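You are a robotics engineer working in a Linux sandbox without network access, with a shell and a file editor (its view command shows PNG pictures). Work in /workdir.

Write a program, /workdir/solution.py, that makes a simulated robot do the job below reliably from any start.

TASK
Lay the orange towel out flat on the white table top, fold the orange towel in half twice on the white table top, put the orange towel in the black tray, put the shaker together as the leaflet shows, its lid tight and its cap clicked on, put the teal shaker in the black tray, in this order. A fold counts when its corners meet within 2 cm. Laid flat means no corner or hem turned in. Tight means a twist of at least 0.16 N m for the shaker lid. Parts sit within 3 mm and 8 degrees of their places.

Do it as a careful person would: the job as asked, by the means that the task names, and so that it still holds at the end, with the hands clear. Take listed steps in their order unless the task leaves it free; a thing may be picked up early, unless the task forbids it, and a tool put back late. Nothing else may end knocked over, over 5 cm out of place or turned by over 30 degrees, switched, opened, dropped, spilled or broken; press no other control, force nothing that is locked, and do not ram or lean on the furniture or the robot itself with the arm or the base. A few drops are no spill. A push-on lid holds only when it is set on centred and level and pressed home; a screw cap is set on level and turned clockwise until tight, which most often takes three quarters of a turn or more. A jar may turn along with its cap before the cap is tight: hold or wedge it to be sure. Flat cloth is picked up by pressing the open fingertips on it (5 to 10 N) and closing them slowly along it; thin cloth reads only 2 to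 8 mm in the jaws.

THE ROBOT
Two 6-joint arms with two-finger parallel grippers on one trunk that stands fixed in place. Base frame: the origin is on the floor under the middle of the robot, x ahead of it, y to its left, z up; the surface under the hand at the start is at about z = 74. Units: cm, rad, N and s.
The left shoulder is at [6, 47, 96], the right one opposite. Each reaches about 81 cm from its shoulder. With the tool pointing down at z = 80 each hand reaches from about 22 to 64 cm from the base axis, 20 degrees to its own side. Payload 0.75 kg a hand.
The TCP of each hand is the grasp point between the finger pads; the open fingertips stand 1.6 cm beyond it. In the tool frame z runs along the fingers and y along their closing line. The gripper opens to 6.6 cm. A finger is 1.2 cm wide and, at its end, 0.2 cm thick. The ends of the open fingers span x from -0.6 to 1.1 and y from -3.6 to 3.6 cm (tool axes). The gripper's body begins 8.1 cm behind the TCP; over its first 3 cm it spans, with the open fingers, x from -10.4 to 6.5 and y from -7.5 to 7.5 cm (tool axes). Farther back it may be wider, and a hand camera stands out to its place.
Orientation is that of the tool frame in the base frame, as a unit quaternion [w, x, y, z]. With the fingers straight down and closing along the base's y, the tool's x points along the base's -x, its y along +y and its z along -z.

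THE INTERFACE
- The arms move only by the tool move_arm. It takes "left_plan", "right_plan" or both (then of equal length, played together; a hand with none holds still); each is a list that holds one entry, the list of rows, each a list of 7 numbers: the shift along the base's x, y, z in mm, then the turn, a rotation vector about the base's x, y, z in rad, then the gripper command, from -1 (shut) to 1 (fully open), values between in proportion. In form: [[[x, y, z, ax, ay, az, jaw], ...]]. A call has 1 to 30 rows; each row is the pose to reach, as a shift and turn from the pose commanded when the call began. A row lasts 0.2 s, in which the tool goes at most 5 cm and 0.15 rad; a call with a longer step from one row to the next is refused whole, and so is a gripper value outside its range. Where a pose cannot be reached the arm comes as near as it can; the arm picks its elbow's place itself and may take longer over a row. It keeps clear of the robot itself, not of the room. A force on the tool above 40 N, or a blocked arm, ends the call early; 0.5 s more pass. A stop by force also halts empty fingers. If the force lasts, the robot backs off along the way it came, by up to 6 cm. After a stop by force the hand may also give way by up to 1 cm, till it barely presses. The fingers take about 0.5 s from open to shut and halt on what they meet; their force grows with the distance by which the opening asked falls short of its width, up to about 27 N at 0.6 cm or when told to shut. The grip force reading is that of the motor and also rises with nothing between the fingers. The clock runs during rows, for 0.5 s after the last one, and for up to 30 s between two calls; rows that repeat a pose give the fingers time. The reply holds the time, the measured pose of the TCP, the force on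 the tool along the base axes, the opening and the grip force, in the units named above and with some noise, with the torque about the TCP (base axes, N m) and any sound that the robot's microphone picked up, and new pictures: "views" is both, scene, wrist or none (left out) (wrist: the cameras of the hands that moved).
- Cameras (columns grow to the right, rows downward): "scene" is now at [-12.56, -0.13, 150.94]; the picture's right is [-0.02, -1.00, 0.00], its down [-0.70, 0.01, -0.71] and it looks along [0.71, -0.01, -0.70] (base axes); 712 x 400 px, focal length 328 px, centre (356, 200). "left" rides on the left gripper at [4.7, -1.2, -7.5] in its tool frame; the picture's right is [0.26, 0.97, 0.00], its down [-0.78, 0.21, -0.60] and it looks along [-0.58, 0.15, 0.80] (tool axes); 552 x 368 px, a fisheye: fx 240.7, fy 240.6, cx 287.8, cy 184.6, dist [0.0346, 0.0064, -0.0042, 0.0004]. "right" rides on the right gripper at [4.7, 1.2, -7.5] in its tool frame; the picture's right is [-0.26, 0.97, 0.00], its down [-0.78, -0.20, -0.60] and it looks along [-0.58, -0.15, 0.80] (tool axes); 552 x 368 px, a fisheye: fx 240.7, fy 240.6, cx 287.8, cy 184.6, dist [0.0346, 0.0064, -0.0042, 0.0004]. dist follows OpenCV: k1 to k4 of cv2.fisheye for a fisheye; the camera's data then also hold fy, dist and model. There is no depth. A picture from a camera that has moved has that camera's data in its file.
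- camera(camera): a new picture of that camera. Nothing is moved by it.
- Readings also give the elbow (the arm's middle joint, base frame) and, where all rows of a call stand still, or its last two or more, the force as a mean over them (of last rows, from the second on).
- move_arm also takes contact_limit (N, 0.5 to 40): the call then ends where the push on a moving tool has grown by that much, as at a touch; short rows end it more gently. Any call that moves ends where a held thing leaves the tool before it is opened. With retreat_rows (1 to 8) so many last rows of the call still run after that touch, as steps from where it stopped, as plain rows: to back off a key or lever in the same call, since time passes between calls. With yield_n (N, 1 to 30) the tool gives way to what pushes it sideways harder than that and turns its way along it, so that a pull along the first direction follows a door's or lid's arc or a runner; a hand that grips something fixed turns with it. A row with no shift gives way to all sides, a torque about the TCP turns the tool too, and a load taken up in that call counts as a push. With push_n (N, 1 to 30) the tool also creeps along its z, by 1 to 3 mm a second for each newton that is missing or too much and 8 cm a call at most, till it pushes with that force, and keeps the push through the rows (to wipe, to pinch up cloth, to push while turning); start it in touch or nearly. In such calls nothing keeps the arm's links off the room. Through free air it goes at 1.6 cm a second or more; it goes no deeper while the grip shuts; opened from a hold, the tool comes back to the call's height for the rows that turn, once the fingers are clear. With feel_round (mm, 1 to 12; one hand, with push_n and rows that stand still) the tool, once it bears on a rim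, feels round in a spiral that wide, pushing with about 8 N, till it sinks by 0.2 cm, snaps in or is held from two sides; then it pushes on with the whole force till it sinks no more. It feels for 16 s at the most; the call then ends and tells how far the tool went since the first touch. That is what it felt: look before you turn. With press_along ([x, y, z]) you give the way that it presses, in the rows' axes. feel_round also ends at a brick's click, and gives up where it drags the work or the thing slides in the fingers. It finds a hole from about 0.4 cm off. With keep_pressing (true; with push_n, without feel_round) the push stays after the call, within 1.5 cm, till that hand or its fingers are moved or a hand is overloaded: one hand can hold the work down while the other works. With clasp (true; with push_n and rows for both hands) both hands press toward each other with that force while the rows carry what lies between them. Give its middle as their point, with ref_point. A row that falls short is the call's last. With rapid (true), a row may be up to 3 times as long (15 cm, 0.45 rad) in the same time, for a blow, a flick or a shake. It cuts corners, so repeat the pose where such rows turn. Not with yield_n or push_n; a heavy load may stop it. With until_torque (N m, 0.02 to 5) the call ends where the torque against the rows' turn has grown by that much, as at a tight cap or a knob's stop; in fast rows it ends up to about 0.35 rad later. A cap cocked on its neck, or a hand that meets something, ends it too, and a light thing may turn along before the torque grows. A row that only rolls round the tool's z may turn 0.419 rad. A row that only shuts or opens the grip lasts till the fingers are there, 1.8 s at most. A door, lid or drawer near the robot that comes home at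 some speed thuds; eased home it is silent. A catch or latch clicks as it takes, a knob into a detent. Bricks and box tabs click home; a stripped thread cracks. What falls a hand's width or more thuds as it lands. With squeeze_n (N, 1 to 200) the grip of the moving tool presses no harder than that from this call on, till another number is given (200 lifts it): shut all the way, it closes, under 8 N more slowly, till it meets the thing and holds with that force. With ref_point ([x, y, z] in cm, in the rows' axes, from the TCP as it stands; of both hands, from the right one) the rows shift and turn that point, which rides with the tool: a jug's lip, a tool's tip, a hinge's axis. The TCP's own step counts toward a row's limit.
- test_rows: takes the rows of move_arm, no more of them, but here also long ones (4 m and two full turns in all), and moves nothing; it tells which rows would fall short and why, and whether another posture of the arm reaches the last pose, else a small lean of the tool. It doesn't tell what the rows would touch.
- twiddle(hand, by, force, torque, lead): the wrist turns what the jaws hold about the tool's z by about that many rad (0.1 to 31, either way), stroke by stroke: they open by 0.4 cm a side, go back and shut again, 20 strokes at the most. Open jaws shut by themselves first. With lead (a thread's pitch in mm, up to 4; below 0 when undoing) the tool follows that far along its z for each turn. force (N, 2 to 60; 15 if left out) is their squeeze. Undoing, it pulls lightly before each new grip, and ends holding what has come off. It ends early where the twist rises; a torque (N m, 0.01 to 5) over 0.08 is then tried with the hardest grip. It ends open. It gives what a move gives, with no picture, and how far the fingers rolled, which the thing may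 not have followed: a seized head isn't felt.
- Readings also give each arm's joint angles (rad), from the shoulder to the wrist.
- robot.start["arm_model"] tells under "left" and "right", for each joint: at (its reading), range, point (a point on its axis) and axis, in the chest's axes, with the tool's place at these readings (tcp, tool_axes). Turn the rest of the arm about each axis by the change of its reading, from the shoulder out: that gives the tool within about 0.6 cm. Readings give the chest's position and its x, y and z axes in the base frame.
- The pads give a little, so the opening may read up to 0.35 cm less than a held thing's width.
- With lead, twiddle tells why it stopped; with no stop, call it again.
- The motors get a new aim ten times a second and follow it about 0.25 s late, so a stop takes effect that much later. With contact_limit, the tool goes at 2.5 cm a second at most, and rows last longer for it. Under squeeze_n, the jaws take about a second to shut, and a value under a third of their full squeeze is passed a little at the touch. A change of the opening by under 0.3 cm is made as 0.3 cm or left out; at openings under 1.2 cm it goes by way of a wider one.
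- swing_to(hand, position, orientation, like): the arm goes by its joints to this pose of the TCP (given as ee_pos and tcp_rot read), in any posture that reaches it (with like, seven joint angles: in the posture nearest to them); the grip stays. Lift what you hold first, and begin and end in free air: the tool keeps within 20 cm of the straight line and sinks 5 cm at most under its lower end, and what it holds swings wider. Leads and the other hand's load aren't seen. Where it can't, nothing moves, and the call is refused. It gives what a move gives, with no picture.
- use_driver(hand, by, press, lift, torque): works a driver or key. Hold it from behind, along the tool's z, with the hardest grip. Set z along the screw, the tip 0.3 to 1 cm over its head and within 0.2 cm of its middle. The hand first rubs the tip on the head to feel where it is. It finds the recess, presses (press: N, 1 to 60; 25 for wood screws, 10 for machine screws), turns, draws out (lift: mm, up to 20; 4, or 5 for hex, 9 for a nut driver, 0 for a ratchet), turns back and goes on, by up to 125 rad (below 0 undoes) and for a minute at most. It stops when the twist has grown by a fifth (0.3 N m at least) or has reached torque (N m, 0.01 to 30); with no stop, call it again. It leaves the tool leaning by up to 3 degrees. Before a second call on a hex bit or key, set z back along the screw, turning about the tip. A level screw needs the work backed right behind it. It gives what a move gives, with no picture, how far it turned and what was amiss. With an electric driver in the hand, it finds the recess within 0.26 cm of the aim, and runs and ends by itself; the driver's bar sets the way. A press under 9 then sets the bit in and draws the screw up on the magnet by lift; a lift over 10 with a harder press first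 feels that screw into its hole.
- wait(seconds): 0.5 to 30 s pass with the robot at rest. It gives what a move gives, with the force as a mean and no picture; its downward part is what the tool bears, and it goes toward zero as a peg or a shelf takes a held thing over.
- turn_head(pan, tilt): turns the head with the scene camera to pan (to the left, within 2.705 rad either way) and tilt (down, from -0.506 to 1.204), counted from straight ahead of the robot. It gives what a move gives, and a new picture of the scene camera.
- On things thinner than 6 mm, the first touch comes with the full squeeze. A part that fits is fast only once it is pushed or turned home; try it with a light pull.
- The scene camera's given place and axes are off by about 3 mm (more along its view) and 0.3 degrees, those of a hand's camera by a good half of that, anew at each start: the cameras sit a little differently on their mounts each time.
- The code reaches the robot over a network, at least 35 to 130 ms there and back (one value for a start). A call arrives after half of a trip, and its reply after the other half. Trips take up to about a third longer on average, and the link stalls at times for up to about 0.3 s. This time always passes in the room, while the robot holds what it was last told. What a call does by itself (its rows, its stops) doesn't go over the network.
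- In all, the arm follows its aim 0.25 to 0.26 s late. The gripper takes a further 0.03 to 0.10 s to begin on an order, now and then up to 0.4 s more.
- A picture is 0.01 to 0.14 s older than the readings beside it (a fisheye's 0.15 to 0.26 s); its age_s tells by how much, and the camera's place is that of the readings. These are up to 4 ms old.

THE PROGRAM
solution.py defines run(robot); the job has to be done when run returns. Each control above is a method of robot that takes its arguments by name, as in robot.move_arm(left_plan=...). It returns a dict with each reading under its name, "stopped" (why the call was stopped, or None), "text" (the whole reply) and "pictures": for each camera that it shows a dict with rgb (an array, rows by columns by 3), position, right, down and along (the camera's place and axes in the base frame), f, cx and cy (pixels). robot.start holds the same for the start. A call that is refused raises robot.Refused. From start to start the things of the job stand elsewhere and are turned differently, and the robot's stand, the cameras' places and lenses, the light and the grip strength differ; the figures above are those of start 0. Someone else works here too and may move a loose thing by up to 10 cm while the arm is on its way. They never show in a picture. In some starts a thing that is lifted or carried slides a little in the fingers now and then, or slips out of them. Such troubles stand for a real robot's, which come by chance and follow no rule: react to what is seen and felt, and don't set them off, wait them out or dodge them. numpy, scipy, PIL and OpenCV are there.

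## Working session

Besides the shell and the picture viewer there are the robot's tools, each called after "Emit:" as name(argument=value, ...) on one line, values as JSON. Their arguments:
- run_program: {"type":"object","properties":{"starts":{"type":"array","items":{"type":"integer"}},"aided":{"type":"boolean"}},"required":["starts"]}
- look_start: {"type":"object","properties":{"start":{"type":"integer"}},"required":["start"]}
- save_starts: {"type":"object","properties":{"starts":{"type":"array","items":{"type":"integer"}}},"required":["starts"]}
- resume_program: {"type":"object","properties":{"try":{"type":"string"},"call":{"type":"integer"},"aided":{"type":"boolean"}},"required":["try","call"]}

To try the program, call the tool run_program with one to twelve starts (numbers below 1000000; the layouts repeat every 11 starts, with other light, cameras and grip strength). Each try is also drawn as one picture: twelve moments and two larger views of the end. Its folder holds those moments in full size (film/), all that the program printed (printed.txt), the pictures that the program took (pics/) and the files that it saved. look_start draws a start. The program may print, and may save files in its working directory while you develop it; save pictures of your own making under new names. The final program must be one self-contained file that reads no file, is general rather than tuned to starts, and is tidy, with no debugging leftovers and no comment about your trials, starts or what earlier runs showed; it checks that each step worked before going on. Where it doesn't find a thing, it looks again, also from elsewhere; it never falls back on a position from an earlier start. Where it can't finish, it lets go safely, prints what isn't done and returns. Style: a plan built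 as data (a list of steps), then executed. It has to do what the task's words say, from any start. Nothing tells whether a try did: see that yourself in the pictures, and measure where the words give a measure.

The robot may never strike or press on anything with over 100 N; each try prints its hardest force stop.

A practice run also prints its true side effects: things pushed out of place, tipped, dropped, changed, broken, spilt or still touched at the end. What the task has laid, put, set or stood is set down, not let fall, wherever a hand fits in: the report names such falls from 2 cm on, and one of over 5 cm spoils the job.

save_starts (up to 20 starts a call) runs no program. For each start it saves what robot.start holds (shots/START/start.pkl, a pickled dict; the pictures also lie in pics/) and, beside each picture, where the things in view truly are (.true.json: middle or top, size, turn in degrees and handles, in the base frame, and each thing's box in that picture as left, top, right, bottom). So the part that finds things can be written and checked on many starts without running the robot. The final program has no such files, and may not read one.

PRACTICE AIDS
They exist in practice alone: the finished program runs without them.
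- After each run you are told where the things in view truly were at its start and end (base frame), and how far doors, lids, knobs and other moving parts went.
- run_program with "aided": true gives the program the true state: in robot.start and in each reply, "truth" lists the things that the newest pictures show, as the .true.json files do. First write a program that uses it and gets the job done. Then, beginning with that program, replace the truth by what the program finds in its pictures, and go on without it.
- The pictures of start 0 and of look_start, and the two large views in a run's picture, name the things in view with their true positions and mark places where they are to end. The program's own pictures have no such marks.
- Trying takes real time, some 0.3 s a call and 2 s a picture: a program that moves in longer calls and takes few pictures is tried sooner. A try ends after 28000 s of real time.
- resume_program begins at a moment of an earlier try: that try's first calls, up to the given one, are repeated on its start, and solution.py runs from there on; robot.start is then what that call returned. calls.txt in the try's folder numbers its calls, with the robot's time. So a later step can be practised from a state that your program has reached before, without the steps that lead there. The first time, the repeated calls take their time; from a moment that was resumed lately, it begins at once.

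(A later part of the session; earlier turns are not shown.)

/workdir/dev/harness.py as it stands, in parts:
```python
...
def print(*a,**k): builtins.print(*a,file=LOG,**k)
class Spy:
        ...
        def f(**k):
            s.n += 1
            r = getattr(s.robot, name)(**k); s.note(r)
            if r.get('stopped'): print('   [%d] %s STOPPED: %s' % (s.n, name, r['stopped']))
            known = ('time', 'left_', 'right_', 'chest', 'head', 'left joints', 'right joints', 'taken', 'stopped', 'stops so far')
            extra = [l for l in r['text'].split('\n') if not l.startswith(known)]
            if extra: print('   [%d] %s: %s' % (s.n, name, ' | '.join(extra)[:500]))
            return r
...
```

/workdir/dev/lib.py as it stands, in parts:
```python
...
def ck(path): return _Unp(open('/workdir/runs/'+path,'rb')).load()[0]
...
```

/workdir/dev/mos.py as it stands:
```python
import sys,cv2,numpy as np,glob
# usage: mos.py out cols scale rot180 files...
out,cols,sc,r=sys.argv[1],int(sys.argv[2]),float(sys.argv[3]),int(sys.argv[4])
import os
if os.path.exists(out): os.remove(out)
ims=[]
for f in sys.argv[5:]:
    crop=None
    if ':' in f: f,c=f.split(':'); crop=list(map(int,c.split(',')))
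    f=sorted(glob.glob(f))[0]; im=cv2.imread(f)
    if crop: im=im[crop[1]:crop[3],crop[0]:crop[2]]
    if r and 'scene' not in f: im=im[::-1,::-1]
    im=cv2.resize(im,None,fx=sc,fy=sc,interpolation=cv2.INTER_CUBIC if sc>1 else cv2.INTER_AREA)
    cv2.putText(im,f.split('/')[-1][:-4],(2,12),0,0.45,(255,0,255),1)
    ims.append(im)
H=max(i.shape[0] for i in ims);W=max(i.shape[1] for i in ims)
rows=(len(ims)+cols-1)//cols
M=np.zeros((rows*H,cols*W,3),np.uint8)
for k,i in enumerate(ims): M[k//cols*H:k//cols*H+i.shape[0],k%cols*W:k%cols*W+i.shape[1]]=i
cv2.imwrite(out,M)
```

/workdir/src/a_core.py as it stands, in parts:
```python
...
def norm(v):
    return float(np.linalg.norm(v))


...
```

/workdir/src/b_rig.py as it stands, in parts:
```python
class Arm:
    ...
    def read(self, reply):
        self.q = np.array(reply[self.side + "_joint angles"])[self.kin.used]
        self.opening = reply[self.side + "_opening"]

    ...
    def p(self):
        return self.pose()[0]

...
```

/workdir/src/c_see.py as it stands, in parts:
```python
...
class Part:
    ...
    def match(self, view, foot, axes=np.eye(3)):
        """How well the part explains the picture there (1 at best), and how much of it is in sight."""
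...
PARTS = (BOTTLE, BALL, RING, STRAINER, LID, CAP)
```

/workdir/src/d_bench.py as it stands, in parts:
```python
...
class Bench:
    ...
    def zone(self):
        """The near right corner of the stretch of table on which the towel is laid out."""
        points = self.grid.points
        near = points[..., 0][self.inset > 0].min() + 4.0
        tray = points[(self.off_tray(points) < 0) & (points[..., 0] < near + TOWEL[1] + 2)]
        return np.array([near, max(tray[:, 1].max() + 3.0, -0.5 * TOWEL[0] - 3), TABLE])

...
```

```bash
cd /workdir && cat dev/common.py dev/harness.py dev/lib.py dev/x6.py dev/x7.py; ls runs | tail -15; ls runs/046_start12 | head -30; du -sh runs; df -h . | tail -1
```

```text
def show(r):
    if isinstance(r,dict): return {a.side:show(c) for a,c in r.items()}
    return r if np.isscalar(r) or r is None else (r.point[:2].round(1).tolist(),round(bearing(r.inward)),float(round(r.flaw,2)))
def tw(job, tag):
    rig=job.rig; keep(_scene(rig), tag + '_scene'); t = rig.robot.truth['orange towel']; c=np.array(t['own_corners'])
    print('>>',tag, 'c%d'%rig.robot.n, t['own_corners'], t['lies_open'], t['top_z'], 'open', rig.left.opening, rig.right.opening, 'sides', np.linalg.norm((c-np.roll(c,-1,0))[:,:2],axis=1), 'diag', np.linalg.norm((c-np.roll(c,2,0))[:2,:2],axis=1)); return c
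def traced(name):
    f=globals()[name]
    def g(job,*a,**k):
        r=f(job,*a,**k); print(name,'->',show(r)); tw(job,name); return r
    globals()[name]=g
for n in ('trail','stretch','pinch_up','lay_tips'): traced(n)
Rig.heard=""; Job.relaid=0; Job.empty=None; Job.screwed=0.0; Job.twist=0.0; Bench.eye=None
def gaps(job):
    c=np.array(job.rig.robot.truth['orange towel']['own_corners'])[:,:2]
    return np.sort([norm(a-b) for a,b in itertools.combinations(c,2)])
_me=measures
def measures(o,*a):
    b=o.box(); print('   box',None if b is None else (b[:,:2].round(1).tolist(),sides(b)),[c and round(float(c.flaw),2) for c in o.four_corners()],'area %.0f'%o.area); return _me(o,*a)
_ex=Flap.excess
def excess(s,v):
    e=_ex(s,v); print('     K',s.corner[:2],'reach %.2f excess %.2f'%(s.reach,e)); return e
Flap.excess=excess
_lg=let_go
def let_go(job,*a,**k): tw(job,'before_let_go'); _lg(job,*a,**k); tw(job,'let_go')
LOOSE=[]
def logged(step):
    name=getattr(step.do,'__name__',None) or step.do.keywords['part'].name
    def check(job):
        ok=step.check(job); tw(job,name) if name in('spread','fold_lengthwise','fold_crosswise','stow_towel') else T(job,name,name)
        line='CHECK %s %s c%d t%.0f'%(name,ok,job.rig.robot.n,job.rig.reply.get('time',0))
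        if name in('fold_lengthwise','fold_crosswise','stow_towel'): line+=' gaps %s'%gaps(job)[:2 if name=='fold_lengthwise' else 6]
        if name=='spread': line+=' open %s'%job.rig.robot.truth['orange towel']['lies_open']
        print(line)
        if ok or name in LOOSE: mark(job,name)
        return ok or name in LOOSE
    return step._replace(check=check)
def steps(job,first=0,last=99):
    print('LEFT',[s.name for s in execute(job,[logged(s) for s in PLAN[:last+1]],first)])
def variant(robot,n): return int(round(100*robot.start['left_ee_pos'][0]))%n
def run(robot):
    try: main(robot)
    except Exception: print(traceback.format_exc()); builtins.print(traceback.format_exc().splitlines()[-1])
def T(job,tag,*names):
    keep(_scene(job.rig),tag+'_scene'); t=job.rig.robot.truth
    print('>>',tag,'c%d'%job.rig.robot.n,' | '.join('%s %s z%s y%d t%d'%(n.split()[-1],true_foot(t[n])[:2],t[n]['foot_top_z'][0],t[n]['yaw'],t[n]['tilt']) for n in NAMES if n in t and (NAMES[n].name in names or NAMES[n] is BOTTLE)),'L',job.rig.left.tips,job.rig.left.opening,'R',job.rig.right.p,'F',job.rig.reply['left_ft_force'])


# ================= development harness =================
import pickle, os, time, traceback
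np.set_printoptions(precision=2, suppress=True, linewidth=170)
import builtins
LOG=open('log.txt','w',buffering=1) if os.path.basename(os.getcwd())!='workdir' else None
def print(*a,**k): builtins.print(*a,file=LOG,**k)
class Spy:
    def __init__(s, robot, n=0): s.robot = robot; s.Refused = robot.Refused; s.start = robot.start; s.n = n; s.truth = {}; s.note(robot.start)
    def note(s, r):
        for t in r.get('truth', []): s.truth[t['name']] = t
    def __getattr__(s, name):
        if name.startswith('__'): raise AttributeError(name)
        def f(**k):
            s.n += 1
            r = getattr(s.robot, name)(**k); s.note(r)
            if r.get('stopped'): print('   [%d] %s STOPPED: %s' % (s.n, name, r['stopped']))
            known = ('time', 'left_', 'right_', 'chest', 'head', 'left joints', 'right joints', 'taken', 'stopped', 'stops so far')
            extra = [l for l in r['text'].split('\n') if not l.startswith(known)]
            if extra: print('   [%d] %s: %s' % (s.n, name, ' | '.join(extra)[:500]))
            return r
        return f
def checkpoint(obj, rig, name):
    spy = rig.robot; rig.robot = None; reply = rig.reply; rig.reply = None
    with open('ck_%s.pkl' % name, 'wb') as f: Pk(f).dump((obj, spy.n))
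    rig.robot = spy; rig.reply = reply
    print('== checkpoint', name, 'call', spy.n, 't', reply.get('time'), 'real %.0f' % (time.time() - T0))
class Pk(pickle.Pickler):
    def persistent_id(s, o):
        if isinstance(o, Part): return o.name.upper()
        return o.__name__ if (isinstance(o, type) or callable(o)) and globals().get(getattr(o, '__name__', '')) is o and getattr(o, '__module__', '') == __name__ else None
class Unp(pickle.Unpickler):
    def persistent_load(s, n): return globals()[n]
def restore(path): return Unp(open('/workdir/runs/' + path, 'rb')).load()
SHOT = [0]
def keep(view, name, **extra):
    SHOT[0] += 1; os.makedirs('v', exist_ok=True); base = 'v/%03d_%s' % (SHOT[0], name)
    cv2.imwrite(base + '.png', view.rgb[:, :, ::-1])
    pickle.dump(dict(picture={k: v for k, v in view.picture.items()}, p=view.p, R=view.R, hand=view.hand, **extra), open(base + '.pkl', 'wb'))
    return view
T0 = time.time()
NAMES={'teal shaker':BOTTLE,'whisk ball':BALL,'carry ring':RING,'yellow strainer':STRAINER,'shaker lid':LID,'spout cap':CAP}
def true_foot(t):
    c=at(t['centre'],t['foot_top_z'][0])
    return c-1.2*heading(t['yaw']) if t['name']=='carry ring' else c
def report(job):
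    T=job.rig.robot.truth
    for n,part in NAMES.items():
        f=job.bench.places.get(part)
        print('   ',part.name,f,'score %.2f'%getattr(part,'score',-1),'err',None if f is None or n not in T else (f-true_foot(T[n]))[:2],'tilt',T.get(n,{}).get('tilt'))
    print('    tray',job.bench.tray,T.get('black tray'))
def resume(robot, path):
    job,n=restore(path); job.rig.robot=Spy(robot,n); job.rig.reply=robot.start; return job
def mark(job,name): checkpoint(job,job.rig,name)
_look=Rig.look; _scene=Rig.scene
def look(s,arm): return keep(_look(s,arm),'%s_c%d'%(arm.side,s.robot.n))
def scene(s,picture=None): return _scene(s,picture) if picture is not None else keep(_scene(s),'scene_c%d'%s.robot.n)
Rig.look=look; Rig.scene=scene
def resume_auto(robot, name='spread'):
    """Load the checkpoint of the try whose calls.txt has this time."""
    import glob
    t='%.1f s'%robot.start['time']; found=[]
    for path in sorted(glob.glob('/workdir/runs/*/ck_%s.pkl'%name)):
        d=os.path.dirname(path)
        if not os.path.exists(d+'/calls.txt'): continue
        ns=[int(l.split()[0]) for l in open(d+'/calls.txt') if ' %s '%t in l]
        if not ns: continue
        try: job,n=Unp(open(path,'rb')).load()
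        except Exception: continue
        found.append((sum(norm(a.q-np.array(robot.start[a.side+'_joint angles'])[a.kin.used]) for a in job.rig.arms),path,ns[-1],n,job))
    miss,path,n1,n,job=min(found,key=lambda f:f[:2])
    job.rig.robot=Spy(robot,n1); job.rig.reply=robot.start; print('resumed',path,n1,n,miss)
    if miss>1e-3:
        for arm in job.rig.arms: arm.read(robot.start); arm.loosen()
    return job
FILM=[0]
_call=Rig.call
def call(s,name,**k):
    r=_call(s,name,**k); n=s.robot.n
    TR.write('%d %s t%.1f '%(n,name,r['time'])+' '.join('%s tips %s z %s o %.2f F %s'%(a.side[0],a.tips,a.R[:,2],a.opening,r[a.side+'_ft_force']) for a in s.arms)+'\n')
    if FILM[0] and name in('move_arm','twiddle'):
        for a in s.arms:
            if a.side+'_plan' in k or k.get('hand')==a.side: keep(_look(s,a),'film_%s_c%d'%(a.side,n))
        keep(_scene(s),'film_scene_c%d'%n)
        for w in FILM[1:]:
            t=s.robot.truth.get(w,{}); print('   film c%d'%n,w,t.get('own_corners') or {k:t.get(k) for k in('centre','yaw','tilt')},t.get('top_z',''),' '.join('%s %s o%.2f'%(a.side[0],a.tips,a.opening) for a in s.arms))
    return r
Rig.call=call
TR=open('trace.txt','w',buffering=1) if LOG else None
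import glob,pickle,json,time,numpy as np
np.set_printoptions(precision=2, suppress=True, linewidth=170)
exec(''.join(open(f).read() for f in sorted(glob.glob('/workdir/src/*.py'))))
def load(f):
    d=pickle.load(open(f,'rb')); v=View(d['picture'],d['p'],d['R'],d.get('hand')); v.extra=d; return v
def shot(n,cam='scene'):
    s=pickle.load(open(f'/workdir/shots/{n}/start.pkl','rb')); v=View(s['pictures'][cam])
    T={t['name']:t for t in json.load(open(f'/workdir/shots/{n}/pics/000_{cam}.true.json'))['things']}
    return v,T
def save(name,im): cv2.imwrite('/workdir/tmp/'+name,im[:,:,::-1] if im.ndim==3 else im)
def mosaic(ims,cols):
    H=max(i.shape[0] for i in ims);W=max(i.shape[1] for i in ims); rows=(len(ims)+cols-1)//cols
    M=np.zeros((rows*H,cols*W,3),np.uint8)
    for k,i in enumerate(ims): M[k//cols*H:k//cols*H+i.shape[0],k%cols*W:k%cols*W+i.shape[1]]=i if i.ndim==3 else i[...,None]
    return M
PAL=np.array([(255,255,255),(150,150,150),(255,0,255),(0,0,0),(255,230,0),(255,110,0),(0,160,160),(0,0,200)],np.uint8)
def draw(im,v,part,foot,axes=np.eye(3),col=(255,0,0),z=1):
    m=part.mask(v,foot,axes,np.zeros(2,int),np.array(v.rgb.shape[1::-1]),z)
    cs,_=cv2.findContours(m,cv2.RETR_LIST,cv2.CHAIN_APPROX_NONE); cv2.drawContours(im,cs,-1,col,1); return im
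NAMES={'teal shaker':BOTTLE,'whisk ball':BALL,'carry ring':RING,'yellow strainer':STRAINER,'shaker lid':LID,'spout cap':CAP}
def true_foot(t):
    c=at(t['centre'],t['foot_top_z'][0])
    return c-1.2*heading(t['yaw']) if t['name']=='carry ring' else c
class _Unp(pickle.Unpickler):
    def persistent_load(s, n): return globals()[n]
def ck(path): return _Unp(open('/workdir/runs/'+path,'rb')).load()[0]
def pic(path):
    d=json.load(open(path[:-4]+'.json')); d=dict(d.get('camera',d)); d['rgb']=cv2.imread(path)[:,:,::-1].copy(); return d
def calviews(run,name='room'):
    """The 17 calibration views of a run, calibrated."""
    job=ck('%s/ck_%s.pkl'%(run,name)); rig=job.rig; views=[]; P='/workdir/runs/%s/pics/'%run
    for arm in rig.arms:
        fs=sorted(glob.glob(P+'*_%s.png'%arm.side)); p0=pic(fs[0]); 
        for f in fs[1:9]:
            d=pic(f); Rc=camera_axes(d); s=arm.sign
            mount=np.array([[0.26*s,0.97,0],[-0.78,0.21*s,-0.6],[-0.58,0.15*s,0.8]]).T; mount=Rotation.from_matrix(mount).as_matrix()
            R=Rc@mount.T; p=np.array(d['position'])-R@[4.7,-1.2*s,-7.5]
            o,sh=arm.offsets,arm.shift; arm.offsets,arm.shift=np.zeros(6),np.zeros(3); q=arm.solve(p,R); arm.offsets,arm.shift=o,sh
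            views.append(arm.view(d,q))
    views.append(rig.scene(pic(sorted(glob.glob(P+'*scene.png'))[1])))
    return job,views
def main(robot):
    global LEAN3
    LEAN3=(25,42)[variant(robot,2)]; print('LEAN3',LEAN3)
    LOOSE[:]=['fold_lengthwise','fold_crosswise','stow_towel']
    PLAN[2]=PLAN[2]._replace(tries=6)
    job=Job(Spy(robot)); steps(job); attempt(job,clear_hands)
    builtins.print('|'.join(l.strip()[:60] for l in open('log.txt') if l.startswith(('LEFT','trouble')))[:400])
def main(robot):
    LOOSE[:]=['fold_lengthwise','fold_crosswise','stow_towel']
    job=resume_auto(robot); steps(job,3,4); FILM[:]=[1,'orange towel']; steps(job,5,5)
042_start8
043_start0
044_start0
045_start0
046_start11
046_start12
046_start13
046_start14
046_start15
046_start16
046_start17
046_start18
046_start19
046_start20
046_start21
calls.txt
ck_calibrate.pkl
ck_fold_crosswise.pkl
ck_fold_lengthwise.pkl
ck_make_room.pkl
ck_spread.pkl
film
film.png
log.txt
pics
printed.txt
solution.py
trace.txt
v
7.9G	runs
/dev/vda        252G  9.5G   72G  12% /
```

```bash
cd /workdir && cat > tmp/z.py <<'E'
exec(open('dev/lib.py').read())
ims=[]
for s in range(11,22):
    job=ck('046_start%d/ck_calibrate.pkl'%s); b=job.bench
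    print(s,'zone',b.zone(),'tray',b.tray[0][:2],round(b.tray[1]),' '.join('%s %s'%(p.name,f[:2].round(0)) for p,f in b.places.items()))
print([(p.name,p.radius,p.extent,p.height) for p in PARTS])
E
python3 tmp/z.py; cat src/c_see.py | sed -n 1,231p
```

```text
11 zone [ 29. -25.  74.] tray [ 51.58 -42.93] -10 bottle [50. 16.] ball [41.  9.] ring [43. 30.] strainer [34. 35.] lid [55. 27.] cap [36. 12.]
12 zone [ 29.   -25.25  74.  ] tray [ 50.61 -41.28] 6 bottle [38. 14.] ball [45. 16.] ring [44. 29.] strainer [29. 28.] lid [55. 31.] cap [53. 21.]
13 zone [ 29.25 -25.3   74.  ] tray [ 54.1  -49.45] 2 bottle [47. 11.] ball [39.  9.] ring [46. 31.] strainer [35. 29.] lid [61. 28.] cap [44. 19.]
14 zone [ 29.5  -21.25  74.  ] tray [ 51.54 -38.92] 13 bottle [52. 18.] ball [36. 15.] ring [43. 32.] strainer [31. 31.] lid [61. 26.] cap [49. 25.]
15 zone [ 29.25 -21.25  74.  ] tray [ 49.84 -40.15] -14 bottle [51. 17.] ball [33. 19.] ring [43. 33.] strainer [31. 27.] lid [56. 28.] cap [41. 15.]
16 zone [ 28.75 -25.3   74.  ] tray [ 52.85 -44.26] 7 bottle [47. 10.] ball [31. 17.] ring [49. 19.] strainer [30. 27.] lid [55. 29.] cap [41. 25.]
17 zone [ 29.   -24.25  74.  ] tray [ 59.31 -39.16] 4 bottle [51. 16.] ball [35. 10.] ring [50. 26.] strainer [40. 35.] lid [63. 33.] cap [42. 24.]
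18 zone [ 28.75 -25.3   74.  ] tray [ 45.36 -43.69] -7 bottle [37. 14.] ball [29. 18.] ring [49. 33.] strainer [36. 28.] lid [64. 31.] cap [53. 19.]
19 zone [ 29.25 -21.75  74.  ] tray [ 45.65 -38.62] 8 bottle [50. 12.] ball [33. 12.] ring [45. 31.] strainer [35. 28.] lid [57. 29.] cap [46. 19.]
20 zone [ 29.5 -25.3  74. ] tray [ 46.95 -41.04] -2 bottle [51. 18.] ball [38. 11.] ring [44. 34.] strainer [31. 17.] lid [60. 31.] cap [40. 22.]
21 zone [ 29.25 -24.25  74.  ] tray [ 49.77 -41.24] -7 bottle [45. 13.] ball [37. 22.] ring [53. 25.] strainer [44. 31.] lid [66. 32.] cap [33. 12.]
[('bottle', np.float64(2.85), np.float64(2.85), np.float64(15.0)), ('ball', np.float64(1.9), np.float64(1.9), np.float64(3.6)), ('ring', np.float64(2.95), np.float64(5.35), np.float64(0.8)), ('strainer', np.float64(2.55), np.float64(2.55), np.float64(2.2)), ('lid', np.float64(2.96), np.float64(2.96), np.float64(4.7)), ('cap', np.float64(1.42), np.float64(1.42), np.float64(1.6))]


# ---------------------------------------------------------------- seeing

WHITE, GREY, WIRE, BLACK, YELLOW, ORANGE, TEAL, HIDDEN = range(8)


def disc(radius):
    return cv2.getStructuringElement(cv2.MORPH_ELLIPSE, (2 * int(round(radius)) + 1,) * 2)


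def colours(view):
    """A label for each pixel, judged against the white of the table."""
    rgb = cv2.GaussianBlur(view.rgb.astype(np.float32), (0, 0), 0.6)
    light = rgb.mean(2)
    plain = np.ptp(rgb, axis=2) <= 0.3 * rgb.max(2)
    bright = plain & (light >= 0.75 * np.percentile(light[plain], 98))
    r, g, b = np.moveaxis(rgb / np.median(rgb[bright], axis=0), 2, 0)
    top, low = np.maximum(np.maximum(r, g), b), np.minimum(np.minimum(r, g), b)
    labels = np.where((low > 0.62) & (top - low < 0.2 * top), WHITE, GREY).astype(np.uint8)
    thin = cv2.morphologyEx(low, cv2.MORPH_BLACKHAT, disc(7)) > 0.09
    wire = cv2.morphologyEx((thin & (top - low < 0.12)).astype(np.uint8), cv2.MORPH_CLOSE, disc(3))
    labels[wire > 0] = WIRE
    dark = (top < 0.5) & (top - low < 0.11)
    labels[cv2.morphologyEx(dark.astype(np.uint8), cv2.MORPH_OPEN, disc(3)) > 0] = BLACK
    warm = (r - b > 0.33 * r) & (r - b > 0.1) & (r > 0.9 * g)
    labels[warm] = np.where(g - b > 0.64 * (r - b), YELLOW, ORANGE)[warm]
    labels[(g - r > 0.32 * g) & (g - r > 0.045) & (abs(b - g) < 0.2 * g)] = TEAL
    if view.fisheye:
        rows, columns = np.indices(labels.shape)
        labels[np.hypot(columns - view.centre[0], rows - view.centre[1]) > 1.08 * view.focal[0]] = HIDDEN
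    return labels


def paint(image, outlines, value=1):
    """Fill the solid that runs through these projected cross-sections."""
    fixed = np.round(np.clip(outlines, -3000, 3000) * 16).astype(np.int32)
    for a, b in zip(fixed, fixed[1:]):
        cv2.fillConvexPoly(image, cv2.convexHull(np.vstack([a, b])), value, cv2.LINE_8, 4)
    return image


def finger_sections(opening):
    """Cross-sections that enclose each finger, in the tool frame."""
    shape = ((1.75, 0.7, 0.5), (0.0, 1.1, 1.3), (-2.0, 1.6, 2.6), (-4.0, 2.2, 5.0), (-6.0, 2.6, 6.0))
    return [np.array([[(PAD + x, side * (opening / 2 + y), z) for x in (-half, 0, half) for y in (-0.2, depth)]
                      for z, half, depth in shape]) for side in (-1, 1)]


def labelled(view):
    """The colour labels of a view, with the hand's own fingers marked as hiding things."""
    if view.labels is None:
        view.labels = colours(view)
        if view.hand is not None:
            p, R, opening = view.hand
            for sections in finger_sections(opening):
                paint(view.labels, view.project(p + sections @ R.T), HIDDEN)
    return view.labels


class Part:
    """A part of the shaker: a solid of revolution, given by (radius, height) from its foot."""

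    CIRCLE = np.array([heading(a) for a in range(0, 360, 9)])

    def __init__(self, name, colour, profile, width, tips, hole=0.0):
        self.name, self.colour, self.hole = name, colour, hole
        self.width, self.tips = width, tips       # where it is gripped: how wide, and how far up
        self.profile = np.array(profile, float)
        self.radius, self.height = self.profile.max(0)
        self.extent = self.radius + (2.4 if hole else 0.0)      # the ring has an eye on its side

    def outlines(self, view, foot, axes, profile):
        circles = profile[:, :1, None] * self.CIRCLE + profile[:, 1:, None] * UP
        return view.project(foot + circles @ axes.T)

    def mask(self, view, foot, axes, corner, size, zoom, grow=0.0):
        def in_crop(profile):
            return (self.outlines(view, foot, axes, profile) - corner + 0.5) * zoom - 0.5

        middle = np.array([0.0, self.height / 2])
        profile = self.profile + grow * np.sign(self.profile - middle) * [1, 0.7]
        image = paint(np.zeros((size[1] * zoom, size[0] * zoom), np.uint8), in_crop(profile))
        if self.hole and not grow:
            ends = in_crop(np.array([(self.hole, 0.0), (self.hole, self.height)]))
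            image[paint(0 * image, ends[[0, 0]]) & paint(0 * image, ends[[1, 1]]) > 0] = 0
        return image

    def evidence(self, view):
        """+1 where the part's colour is seen, -1 where it surely is not, 0 where it may be hidden."""
        vote = np.zeros(8, np.float32)
        vote[[WHITE, ORANGE] if self.colour == TEAL else [WHITE, GREY, WIRE, ORANGE]] = -1
        vote[self.colour] = 1
        return vote[labelled(view)]

    def crop(self, view, foot, axes, margin):
        outline = self.outlines(view, foot, axes, self.profile).reshape(-1, 2)
        pad = 2 + margin * view.focal[0] / norm(foot + self.height * axes[:, 2] - view.p)
        corner = np.clip(outline.min(0) - pad, 0, view.rgb.shape[1::-1]).astype(int)
        size = np.clip(outline.max(0) + pad, 0, view.rgb.shape[1::-1]).astype(int) - corner
        if size.min() < 3:
            return None
        return corner, size, self.evidence(view)[corner[1]:corner[1] + size[1], corner[0]:corner[0] + size[0]]

    def fit(self, view, foot, axes=np.eye(3), free=np.eye(6)[:2], reach=1.0, fine=0.02):
        """Shift and tilt the part along the `free` twists until its outline covers its colour."""
        crop = self.crop(view, foot, axes, reach + 0.3)
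        if crop is None:
            return foot, axes
        corner, size, evidence = crop
        zoom = int(np.clip(260 // size.max(), 2, 6))
        evidence = cv2.resize(evidence, None, fx=zoom, fy=zoom)

        def pose(x):
            twist = x @ free
            return foot + twist[:3], expm(twist[3:]) @ axes

        def cover(x):
            return cv2.sumElems(evidence * self.mask(view, *pose(x), corner, size, zoom))[0]

        x, step = np.zeros(len(free)), reach / 2
        best = cover(x)
        ways = [s * w for w in np.eye(len(free)) for s in (1, -1)]
        while step > fine:
            trials = [x + step * way for way in ways if abs(x + step * way).max() <= reach]
            covers = [cover(trial) for trial in trials]
            if max(covers) > best:
                x, best = trials[int(np.argmax(covers))], max(covers)
            else:
                step /= 2
        return pose(x)

    def match(self, view, foot, axes=np.eye(3)):
        """How well the part explains the picture there (1 at best), and how much of it is in sight."""
        crop = self.crop(view, foot, axes, 1.2)
        if crop is None:
            return 0.0, 0.0
        corner, size, evidence = crop
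        evidence = cv2.resize(evidence, None, fx=2, fy=2, interpolation=cv2.INTER_NEAREST)
        inside = self.mask(view, foot, axes, corner, size, 2) > 0
        around = (self.mask(view, foot, axes, corner, size, 2, grow=0.9) > 0) & ~inside
        hits, misses = (evidence[inside] > 0).sum(), (evidence[inside] < 0).sum()
        whole = cv2.contourArea(cv2.convexHull(
            self.outlines(view, foot, axes, self.profile).reshape(-1, 2).astype(np.float32)))
        shown = cv2.contourArea(cv2.convexHull(np.argwhere(inside))) / 4 / whole if inside.any() else 0.0
        return (hits / max(hits + misses + (evidence[around] > 0).sum(), 1),
                min(shown, 1.0) * (hits + misses) / max(inside.sum(), 1))

    def likely(self, views, grid, allowed):
        """A few places on the table where the views show a patch of the part's colour and size."""
        radius, level = self.profile[np.argmax(self.profile[:, 0] + 0.1 * self.profile[:, 1])]
        level = min(level, self.height - 0.4)
        span = np.arange(-int((radius + 2) / grid.step), int((radius + 2) / grid.step) + 1) * grid.step
        r = np.hypot(span[:, None], span)
        inside = (r < radius + 0.05) & (r > self.hole - 0.15)
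        around = (r < self.hole - 0.9) | (r > radius + 0.9) & (r < radius + 2)
        kernel = inside / inside.sum() - 0.8 * around / around.sum()
        score = sum(cv2.filter2D(grid.seen(view, np.maximum(self.evidence(view), 0), TABLE + level), -1, kernel)
                    for view in views) * allowed
        peaks = np.argwhere((score == ndimage.maximum_filter(score, int(3 / grid.step))) & (score > 0.12))
        return [grid.points[i, j] for i, j in sorted(peaks, key=lambda k: -score[tuple(k)])[:4]]

    def clearness(self, view, foot):
        match, sight = self.match(view, foot)
        return match * sight ** 2 / norm(view.p - foot)

    def find(self, views, grid, allowed):
        """Where the part stands on the table, or None."""
        found = []
        for foot in self.likely(views, grid, allowed):
            best = max(views, key=lambda view: self.clearness(view, foot))
            foot = self.fit(best, foot, reach=2.0 if self.height > 5 else 1.0)[0]
            matches, sights = np.array([self.match(view, foot) for view in views]).T
            weights = sights ** 2 / np.array([norm(view.p - foot) for view in views])
            if sights.max() > 0.55:
                found.append((matches @ weights / weights.sum(), foot))
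        score, foot = max(found, key=lambda f: f[0], default=(0.0, None))
        self.score = score
        return foot if score > 0.44 else None


class Grid:
    """Cells on the table top, rows along x and columns along y."""

    def __init__(self, xs, ys, step):
        self.step = step
        self.points = np.stack(np.meshgrid(np.arange(*xs, step), np.arange(*ys, step), TABLE, indexing="ij"),
                               -1)[:, :, 0]

    @classmethod
    def around(cls, point, reach, step=0.2):
        return cls((point[0] - reach, point[0] + reach), (point[1] - reach, point[1] + reach), step)

    def seen(self, view, image, z=TABLE):
        return view.sample(image.astype(np.float32), view.project(self.points + (z - TABLE) * UP))

    def place(self, cells):
        """The table points of (column, row) pairs, as OpenCV lists them."""
        cells = np.asarray(cells, float)
        return self.points[0, 0] + self.step * np.stack([cells[..., 1], cells[..., 0], 0 * cells[..., 0]], -1)

    def value(self, image, points):
        cells = np.round((np.asarray(points)[..., :2] - self.points[0, 0, :2]) / self.step).astype(int)
        cells = np.clip(cells, 0, np.array(image.shape) - 1)
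        return image[cells[..., 0], cells[..., 1]]


def ring_eye(view, foot):
    """The bearing of the ring's eye from its middle."""
    yellow = (labelled(view) == YELLOW).astype(np.float32)
    bearings = np.arange(-180, 180, 1.5)
    eyes = foot + 0.4 * UP + np.array([4.1 * heading(b) + 1.05 * Part.CIRCLE for b in bearings])
    cover = view.sample(yellow, view.project(eyes)).mean(1)
    return float(bearings[np.argmax(ndimage.gaussian_filter1d(cover, 2.0, mode="wrap"))])


def largest(mask):
    count, parts, stats, _ = cv2.connectedComponentsWithStats(mask.astype(np.uint8), connectivity=4)
    return parts == 1 + np.argmax(stats[1:, cv2.CC_STAT_AREA]) if count > 1 else mask > 1


BOTTLE = Part("bottle", TEAL, [(2.6, 0), (2.85, 0.4), (2.85, 6), (2.85, 12.6), (2.56, 12.7), (2.56, 15)],
              width=5.04, tips=13.1)
BALL = Part("ball", WIRE, [(0.8, 0), (1.6, 0.8), (1.9, 1.8), (1.6, 2.8), (0.8, 3.6)], width=3.7, tips=1.1)
RING = Part("ring", YELLOW, [(2.95, 0), (2.95, 0.8)], width=5.9, tips=0.12, hole=2.68)
STRAINER = Part("strainer", YELLOW, [(2.1, 0), (2.1, 0.8), (2.55, 0.8), (2.55, 1.0), (0.55, 1.0), (0.55, 2.2)],
                width=1.1, tips=1.1)
LID = Part("lid", BLACK, [(2.96, 0), (2.92, 2.0), (2.5, 2.8), (1.8, 3.35), (1.05, 3.65), (1.05, 4.7)],
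           width=2.1, tips=3.75)
CAP = Part("cap", YELLOW, [(1.42, 0), (1.42, 1.6)], width=2.85, tips=0.45)
PARTS = (BOTTLE, BALL, RING, STRAINER, LID, CAP)
```

```bash
cd /workdir && python3 dev/mos.py tmp/m.png 2 1.0 0 $(ls runs/046_start14/v/*make_room_scene.png | tail -1) $(ls runs/046_start15/v/*make_room_scene.png | tail -1) $(ls runs/046_start12/v/*make_room_scene.png | tail -1) $(ls runs/046_start16/v/*make_room_scene.png | tail -1)
```

```text
(no output)
```

View /workdir/tmp/m.png

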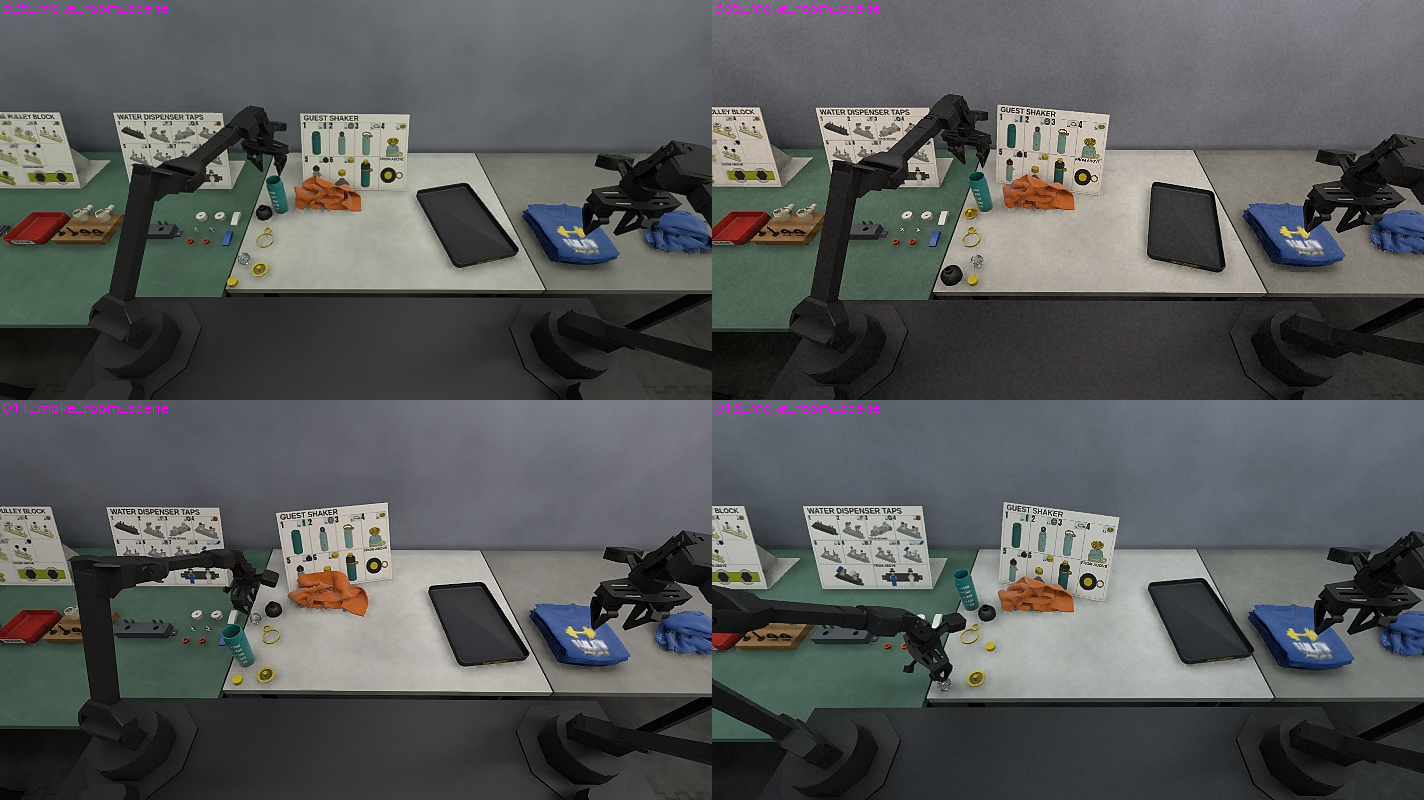

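```bash
cd /workdir && grep -n "pinch_up ->" -A1 runs/046_start12/log.txt | cut -c1-200 | head -20; sed -n 200,204p runs/046_start12/trace.txt
```

```text
11:pinch_up -> True
12->> pinch_up c130 [[65.6, 22.9, 74.3], [59.7, 7.6, 74.3], [52.3, -2.0, 76.0], [67.5, 23.6, 78.5]] 0.28 81.3 open 6.59 0.67 sides [16.4  12.12 29.77  2.02] diag [28.23 17.8 ]
--
15:pinch_up -> True
16->> pinch_up c146 [[42.5, 15.3, 76.4], [46.2, -18.6, 77.2], [45.5, -17.7, 104.4], [46.3, -5.1, 74.3]] 0.25 104.4 open 0.37 0.56 sides [34.1   1.14 12.63 20.75] diag [33.14 13.5 ]
--
23:pinch_up -> True
24->> pinch_up c182 [[49.1, 24.2, 87.8], [40.5, -6.7, 77.2], [57.9, -23.2, 75.7], [36.7, 9.5, 74.3]] 0.36 90.4 open 0.35 0.43 sides [32.07 23.98 38.97 19.23] diag [48.21 16.64]
--
32:pinch_up -> True
33->> pinch_up c210 [[29.9, 17.5, 74.3], [32.4, -24.3, 74.3], [60.1, -23.4, 76.1], [56.5, 18.5, 74.3]] 0.9 77.4 open 4.46 0.38 sides [41.87 27.71 42.05 26.62] diag [50.84 49.12]
--
36:pinch_up -> True
37->> pinch_up c226 [[35.9, 11.4, 77.7], [42.1, -19.4, 81.1], [45.8, -17.2, 104.5], [47.0, -9.7, 74.8]] 0.28 105.5 open 0.46 0.37 sides [31.42  4.3   7.6  23.84] diag [30.26 10.87]
--
44:pinch_up -> True
45->> pinch_up c263 [[48.9, 25.3, 88.8], [39.7, -9.5, 76.6], [54.5, -25.0, 75.0], [36.9, 9.9, 75.6]] 0.39 89.3 open 0.45 0.27 sides [36.   21.43 39.09 19.52] diag [50.61 19.6 ]
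--
53:pinch_up -> True
54->> pinch_up c296 [[30.5, 20.2, 74.9], [31.1, -24.5, 74.3], [57.9, -24.3, 76.3], [56.1, 19.1, 76.1]] 0.94 77.4 open 0.34 0.27 sides [44.7  26.8  43.44 25.62] diag [52.26 50.26]
264 move_arm t602.6 l tips [49.14 22.98 87.69] z [ 0.   -0.01 -1.  ] o 0.45 F [-1.7, 0.9, -0.3] r tips [40.1  -9.47 83.1 ] z [-0.  0. -1.] o 0.27 F [-0.3, 0.1, -4.6]
265 move_arm t607.5 l tips [ 47.09  13.38 105.61] z [ 0.12 -0.1  -0.99] o 0.45 F [-11.8, 10.0, -6.9] r tips [ 47.04 -18.86 105.82] z [ 0.    0.01 -1.  ] o 0.27 F [-14.2, -9.0, -8.9]
266 move_arm t608.6 l tips [ 46.93  14.33 105.53] z [ 0.08 -0.07 -0.99] o 0.45 F [-12.0, 9.4, -7.3] r tips [ 47.13 -20.28 105.55] z [ 0.  0. -1.] o 0.27 F [16.3, 10.5, 6.0]
267 move_arm t609.8 l tips [ 47.08  15.74 105.28] z [ 0.08 -0.07 -0.99] o 0.45 F [14.0, -10.4, 5.5] r tips [ 47.13 -21.78 105.59] z [ 0.  0. -1.] o 0.27 F [14.4, 9.3, 5.4]
268 move_arm t610.8 l tips [ 46.93  16.86 105.5 ] z [ 0.04 -0.03 -1.  ] o 0.45 F [-12.4, 7.5, -6.6] r tips [ 47.02 -22.75 105.49] z [ 0.  0. -1.] o 0.27 F [14.3, 9.9, 5.8]
```

```bash
cd /workdir && cat > tmp/p.py <<'E'
import re,numpy as np,sys
np.set_printoptions(precision=1,suppress=True,linewidth=200)
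def trace(d):
    T={}
    for l in open(d+'/trace.txt'):
        n=int(l.split()[0]); v=[float(x) for x in re.findall(r'-?\d+\.\d*',l.split(' l tips')[1])]
        T[n]=(np.array(v[:10]),np.array(v[10:20]))
    return T
if __name__=='__main__':
  for s in range(11,22):
    d='runs/046_start%d'%s; T=trace(d); prev=None
    for l in open(d+'/log.txt'):
        m=re.match(r'>> (\w+) c(\d+) (\[\[.*\]\])',l)
        if not m: continue
        c=np.array(eval(m[3])); n=int(m[2])
        if m[1]=='pinch_up':
            ks=[k for k in sorted(T) if k<=n][-7:]
            both=all(min(T[k][a][2] for k in ks)<75.2 for a in (0,1))
            if both and prev is not None:
                for a in (0,1):
                    kk=[k for k in ks if T[k][a][2]<75.2]; p=T[kk[0]][a]; e=T[kk[-1]][a]
                    cor=prev[np.argmin(np.linalg.norm(prev[:,:2]-p[:2],axis=1))]
                    aft=c[np.argmin(np.linalg.norm(prev[:,:2]-p[:2],axis=1))]
                    print(s,n,'lr'[a],'corner',cor,'tips-c',(p[:2]-cor[:2]),'z %.2f'%p[2],'axis',p[3:5],'end',(e[:2]-cor[:2]),'z %.2f'%e[2],'n',len(kk),'OPEN %.2f'%T[ks[-1]][a][6],'after',aft[:2]-T[ks[-1]][a][:2])
        prev=c
E
python3 tmp/p.py
```

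```text
11 215 l corner [29.1 18.4 75.9] tips-c [ 1.4 -2.1] z 74.31 axis [ 0. -0.] end [ 2.3 -2.4] z 74.35 n 3 OPEN 0.27 after [-0.1  1.2]
11 215 r corner [ 28.8 -24.4  74.4] tips-c [1.3 1.3] z 74.26 axis [0. 0.] end [2.7 1.9] z 74.26 n 3 OPEN 0.27 after [ 0.1 -0.5]
11 245 l corner [58.3 20.3 74.3] tips-c [-0.3 -2. ] z 74.48 axis [ 0.  -0.1] end [-1.1 -2.2] z 74.84 n 2 OPEN 0.41 after [-0.   1.2]
11 245 r corner [ 60.  -24.3  74.3] tips-c [-0.9  1.4] z 75.00 axis [0. 0.] end [-1.4  1.6] z 74.60 n 3 OPEN 0.36 after [ 0.1 -1.1]
12 296 l corner [57.2 20.1 74.3] tips-c [-0.2 -2.1] z 74.53 axis [ 0. -0.] end [-1. -2.] z 74.91 n 2 OPEN 0.34 after [0.1 1.3]
12 296 r corner [ 59.3 -24.6  74.3] tips-c [-1.4  1.3] z 75.13 axis [-0. -0.] end [-1.6  1.6] z 74.36 n 3 OPEN 0.27 after [ 0.3 -1.4]
12 411 l corner [29.2 19.1 74.5] tips-c [ 1.3 -1.8] z 74.38 axis [ 0. -0.] end [ 2.6 -2.2] z 74.38 n 2 OPEN 0.26 after [-0.2  1.4]
12 411 r corner [ 29.9 -24.   75.5] tips-c [1.  2.6] z 74.17 axis [0. 0.] end [2.  2.8] z 74.20 n 2 OPEN 0.26 after [ 0.2 -1.3]
12 444 l corner [58.5 18.6 75.1] tips-c [-1.1 -1.5] z 75.08 axis [-0.  -0.1] end [-1.3 -2.1] z 74.50 n 3 OPEN 0.30 after [0.1 1.4]
12 444 r corner [ 58.6 -25.4  74.3] tips-c [-0.8  1.5] z 74.30 axis [0. 0.] end [-1.4  1.5] z 74.33 n 2 OPEN 0.00 after [ 2.  -1.3]
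12 465 l corner [59.4 18.6 75.2] tips-c [-0.6 -1.9] z 74.57 axis [ 0.  -0.2] end [-1.4 -1.7] z 74.58 n 2 OPEN 0.34 after [0.1 1.4]
12 465 r corner [ 59.2 -25.   74.3] tips-c [-1.4  1.7] z 74.28 axis [0. 0.] end [-1.7  1.6] z 74.71 n 2 OPEN 0.43 after [ 0.3 -0.8]
13 304 l corner [28.4 17.6 74.3] tips-c [ 0.8 -1.5] z 75.19 axis [-0.  0.] end [ 2.2 -2.3] z 74.29 n 3 OPEN 0.36 after [-0.1  1. ]
13 304 r corner [ 29.1 -25.4  76. ] tips-c [1.2 2.6] z 74.17 axis [0. 0.] end [2.3 2.9] z 74.20 n 2 OPEN 0.27 after [ 0.1 -1.8]
13 336 l corner [58.2 20.1 74.3] tips-c [-0.7 -1.7] z 74.19 axis [-0. -0.] end [-1.4 -1.7] z 74.23 n 2 OPEN 0.29 after [-0.1  0.8]
13 336 r corner [ 59.7 -24.4  74.3] tips-c [-1.1  1.7] z 75.09 axis [ 0. -0.] end [-1.5  1.6] z 74.54 n 3 OPEN 0.00 after [ 2.4 -0.8]
13 357 l corner [59.4 20.  74.3] tips-c [-1.  -1.1] z 75.19 axis [-0.  -0.1] end [-1.2 -1.3] z 74.27 n 3 OPEN 0.27 after [-0.1  0.8]
13 357 r corner [ 60.5 -23.4  74.3] tips-c [-0.5  2. ] z 74.50 axis [0.  0.1] end [-1.2  2.1] z 74.79 n 2 OPEN 0.34 after [ 0.  -1.3]
16 223 l corner [58.  18.3 74.3] tips-c [-0.9 -1.4] z 74.34 axis [ 0.  -0.1] end [-1.5 -1.8] z 74.79 n 2 OPEN 0.40 after [0.5 0.8]
16 223 r corner [ 56.3 -26.4  74.3] tips-c [-1.   1.6] z 74.12 axis [ 0. -0.] end [-1.6  1.9] z 74.26 n 2 OPEN 0.40 after [ 0.2 -1.3]
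17 215 l corner [57.8 18.4 74.3] tips-c [-1. -1.] z 75.03 axis [-0. -0.] end [-1.6 -1.5] z 74.46 n 3 OPEN 0.31 after [0.  0.4]
17 215 r corner [ 57.  -26.4  74.3] tips-c [-0.5  2.5] z 74.29 axis [0. 0.] end [-1.5  2.6] z 74.24 n 2 OPEN 0.28 after [-0.4 -1.9]
18 218 l corner [53.9 20.2 74.3] tips-c [-0.9 -1.9] z 74.17 axis [ 0. -0.] end [-1.8 -2.1] z 74.59 n 2 OPEN 0.39 after [0.7 0.9]
18 218 r corner [ 56.3 -24.2  74.3] tips-c [-0.9  1.7] z 74.13 axis [0. 0.] end [-1.5  1.8] z 74.24 n 2 OPEN 0.00 after [ 2.1 -1.2]
18 237 l corner [27.3 20.7 74.3] tips-c [ 0.5 -2.1] z 74.27 axis [ 0. -0.] end [ 1.5 -2.6] z 74.37 n 2 OPEN 0.31 after [0.5 1.5]
18 237 r corner [ 28.2 -23.4  74.3] tips-c [1.  1.8] z 74.16 axis [0. 0.] end [1.9 2.1] z 74.22 n 2 OPEN 0.31 after [ 0.1 -1.1]
18 272 l corner [60.1 19.  74.3] tips-c [-1.5 -1.6] z 74.23 axis [ 0.  -0.1] end [-2.5 -1.7] z 74.24 n 2 OPEN 0.35 after [0.7 0.6]
18 272 r corner [ 59.  -25.6  74.4] tips-c [-0.9  2.1] z 75.18 axis [0. 0.] end [-1.4  2.7] z 74.55 n 3 OPEN 0.35 after [-0.  -1.5]
19 377 l corner [58.2 22.1 74.6] tips-c [-0.8 -1.9] z 74.25 axis [ 0. -0.] end [-1.4 -1.9] z 74.23 n 2 OPEN 0.17 after [0.1 1.2]
19 377 r corner [ 58.4 -22.5  74.8] tips-c [-0.8  1.9] z 74.33 axis [0. 0.] end [-1.6  1.9] z 74.40 n 2 OPEN 0.33 after [ 0.3 -2.1]
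19 408 l corner [59.8 22.2 74.3] tips-c [-0.8 -2. ] z 74.28 axis [ 0. -0.] end [-1.7 -1.7] z 74.24 n 2 OPEN 0.00 after [2.3 1.3]
19 408 r corner [ 57.  -22.6  74.4] tips-c [-1.   1.9] z 74.21 axis [0. 0.] end [-1.5  2.2] z 74.38 n 2 OPEN 0.26 after [ 0.2 -1. ]
19 429 l corner [60.2 21.8 74.3] tips-c [-1.  -1.9] z 74.25 axis [ 0.  -0.1] end [-2.1 -1.9] z 74.26 n 2 OPEN 0.20 after [0.2 1.1]
19 429 r corner [ 58.9 -22.3  74.5] tips-c [-0.9  1.9] z 74.29 axis [0. 0.] end [-1.8  2.2] z 74.37 n 2 OPEN 0.36 after [ 0.3 -0.9]
20 220 l corner [56.9 19.6 74.3] tips-c [-0.2 -1.9] z 74.30 axis [ 0. -0.] end [-0.8 -2. ] z 74.42 n 2 OPEN 0.00 after [1.9 1.3]
20 220 r corner [ 57.9 -25.1  74.3] tips-c [-0.7  1.7] z 74.13 axis [0. 0.] end [-1.4  2. ] z 74.28 n 2 OPEN 0.44 after [ 0.1 -2. ]
20 240 l corner [29.  19.  74.3] tips-c [ 1.4 -2.4] z 74.23 axis [ 0. -0.] end [ 2.7 -2.8] z 74.28 n 3 OPEN 0.41 after [-0.1  2.1]
20 240 r corner [ 29.6 -24.5  74.3] tips-c [0.8 1.9] z 75.03 axis [-0. -0.] end [2.4 2.5] z 74.28 n 5 OPEN 0.33 after [-0.  -1.7]
20 271 l corner [29.2 18.3 76.1] tips-c [ 1.8 -2.5] z 74.21 axis [ 0. -0.] end [ 2.9 -2.5] z 74.25 n 2 OPEN 0.52 after [-0.4  2.5]
20 271 r corner [ 31.6 -25.4  74.5] tips-c [1.5 2.2] z 74.21 axis [0. 0.] end [2.5 2.5] z 74.21 n 2 OPEN 0.26 after [-0.  -1.5]
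20 302 l corner [57.7 20.5 75. ] tips-c [-0.7 -1.9] z 75.03 axis [-0. -0.] end [-1.1 -2.1] z 74.36 n 3 OPEN 0.26 after [-0.4  1. ]
20 302 r corner [ 59.8 -23.8  74.3] tips-c [-1.5  1.3] z 75.11 axis [-0. -0.] end [-1.6  1.7] z 74.30 n 3 OPEN 0.74 after [ 0.2 -1.7]
21 250 l corner [58.3 21.7 74.3] tips-c [-0.4 -1.9] z 74.50 axis [ 0. -0.] end [-1.4 -2. ] z 74.54 n 2 OPEN 0.42 after [-0.1  1.9]
21 250 r corner [ 58.6 -23.   74.3] tips-c [-0.8  1.6] z 75.19 axis [-0. -0.] end [-1.3  2. ] z 74.20 n 3 OPEN 0.32 after [-0.1 -1.8]
21 281 l corner [57.5 20.6 74.5] tips-c [-0.2 -1.8] z 74.43 axis [ 0. -0.] end [-0.7 -1.8] z 74.77 n 2 OPEN 0.30 after [-0.1  1.5]
21 281 r corner [ 56.1 -24.1  74.6] tips-c [-0.2  1.5] z 74.21 axis [0. 0.] end [-1.2  1.4] z 74.21 n 2 OPEN 0.00 after [ 1.8 -0.6]
21 303 l corner [31.2 22.1 75.1] tips-c [ 1.3 -2.5] z 74.38 axis [ 0. -0.] end [ 2.7 -3.1] z 74.39 n 2 OPEN 0.30 after [-0.   1.5]
21 303 r corner [ 27.4 -22.1  74.3] tips-c [1.5 1.5] z 74.22 axis [0. 0.] end [3.1 2. ] z 74.23 n 2 OPEN 0.35 after [-0.2 -1.2]
21 335 l corner [57.3 21.1 74.6] tips-c [-0.9 -1.8] z 75.18 axis [-0.  0.] end [-1.6 -2.4] z 74.52 n 3 OPEN 0.29 after [-0.1  2.1]
21 335 r corner [ 58.6 -23.2  74.5] tips-c [-0.8  1.6] z 74.16 axis [0. 0.] end [-1.8  1.5] z 74.23 n 2 OPEN 0.38 after [ 0.  -1.7]
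21 446 l corner [28.1 20.3 74.5] tips-c [ 1.6 -2.7] z 74.31 axis [ 0. -0.] end [ 2.5 -3. ] z 74.38 n 2 OPEN 0.37 after [-0.3  1.6]
21 446 r corner [ 28.1 -23.7  74.6] tips-c [1.6 1.7] z 74.20 axis [0. 0.] end [3.1 2.3] z 74.23 n 2 OPEN 0.29 after [-0.3 -0.8]
21 477 l corner [57.5 21.5 74.3] tips-c [-0.9 -1.4] z 75.04 axis [-0.  0.] end [-1.2 -1.8] z 74.48 n 3 OPEN 0.02 after [2.3 1. ]
21 477 r corner [ 58.6 -22.9  74.3] tips-c [-0.5  1.4] z 74.17 axis [ 0. -0.] end [-1.3  1.6] z 74.24 n 2 OPEN 0.30 after [-0.2 -0.6]
21 498 l corner [58.4 20.7 74.3] tips-c [-0.5 -1.6] z 74.47 axis [ 0. -0.] end [-1.4 -1.8] z 74.55 n 2 OPEN 0.48 after [-0.1  0.8]
21 498 r corner [ 59.8 -22.4  74.4] tips-c [-0.5  1. ] z 74.14 axis [0. 0.] end [-1.4  0.9] z 74.25 n 2 OPEN 0.27 after [-0.2 -0.6]
```

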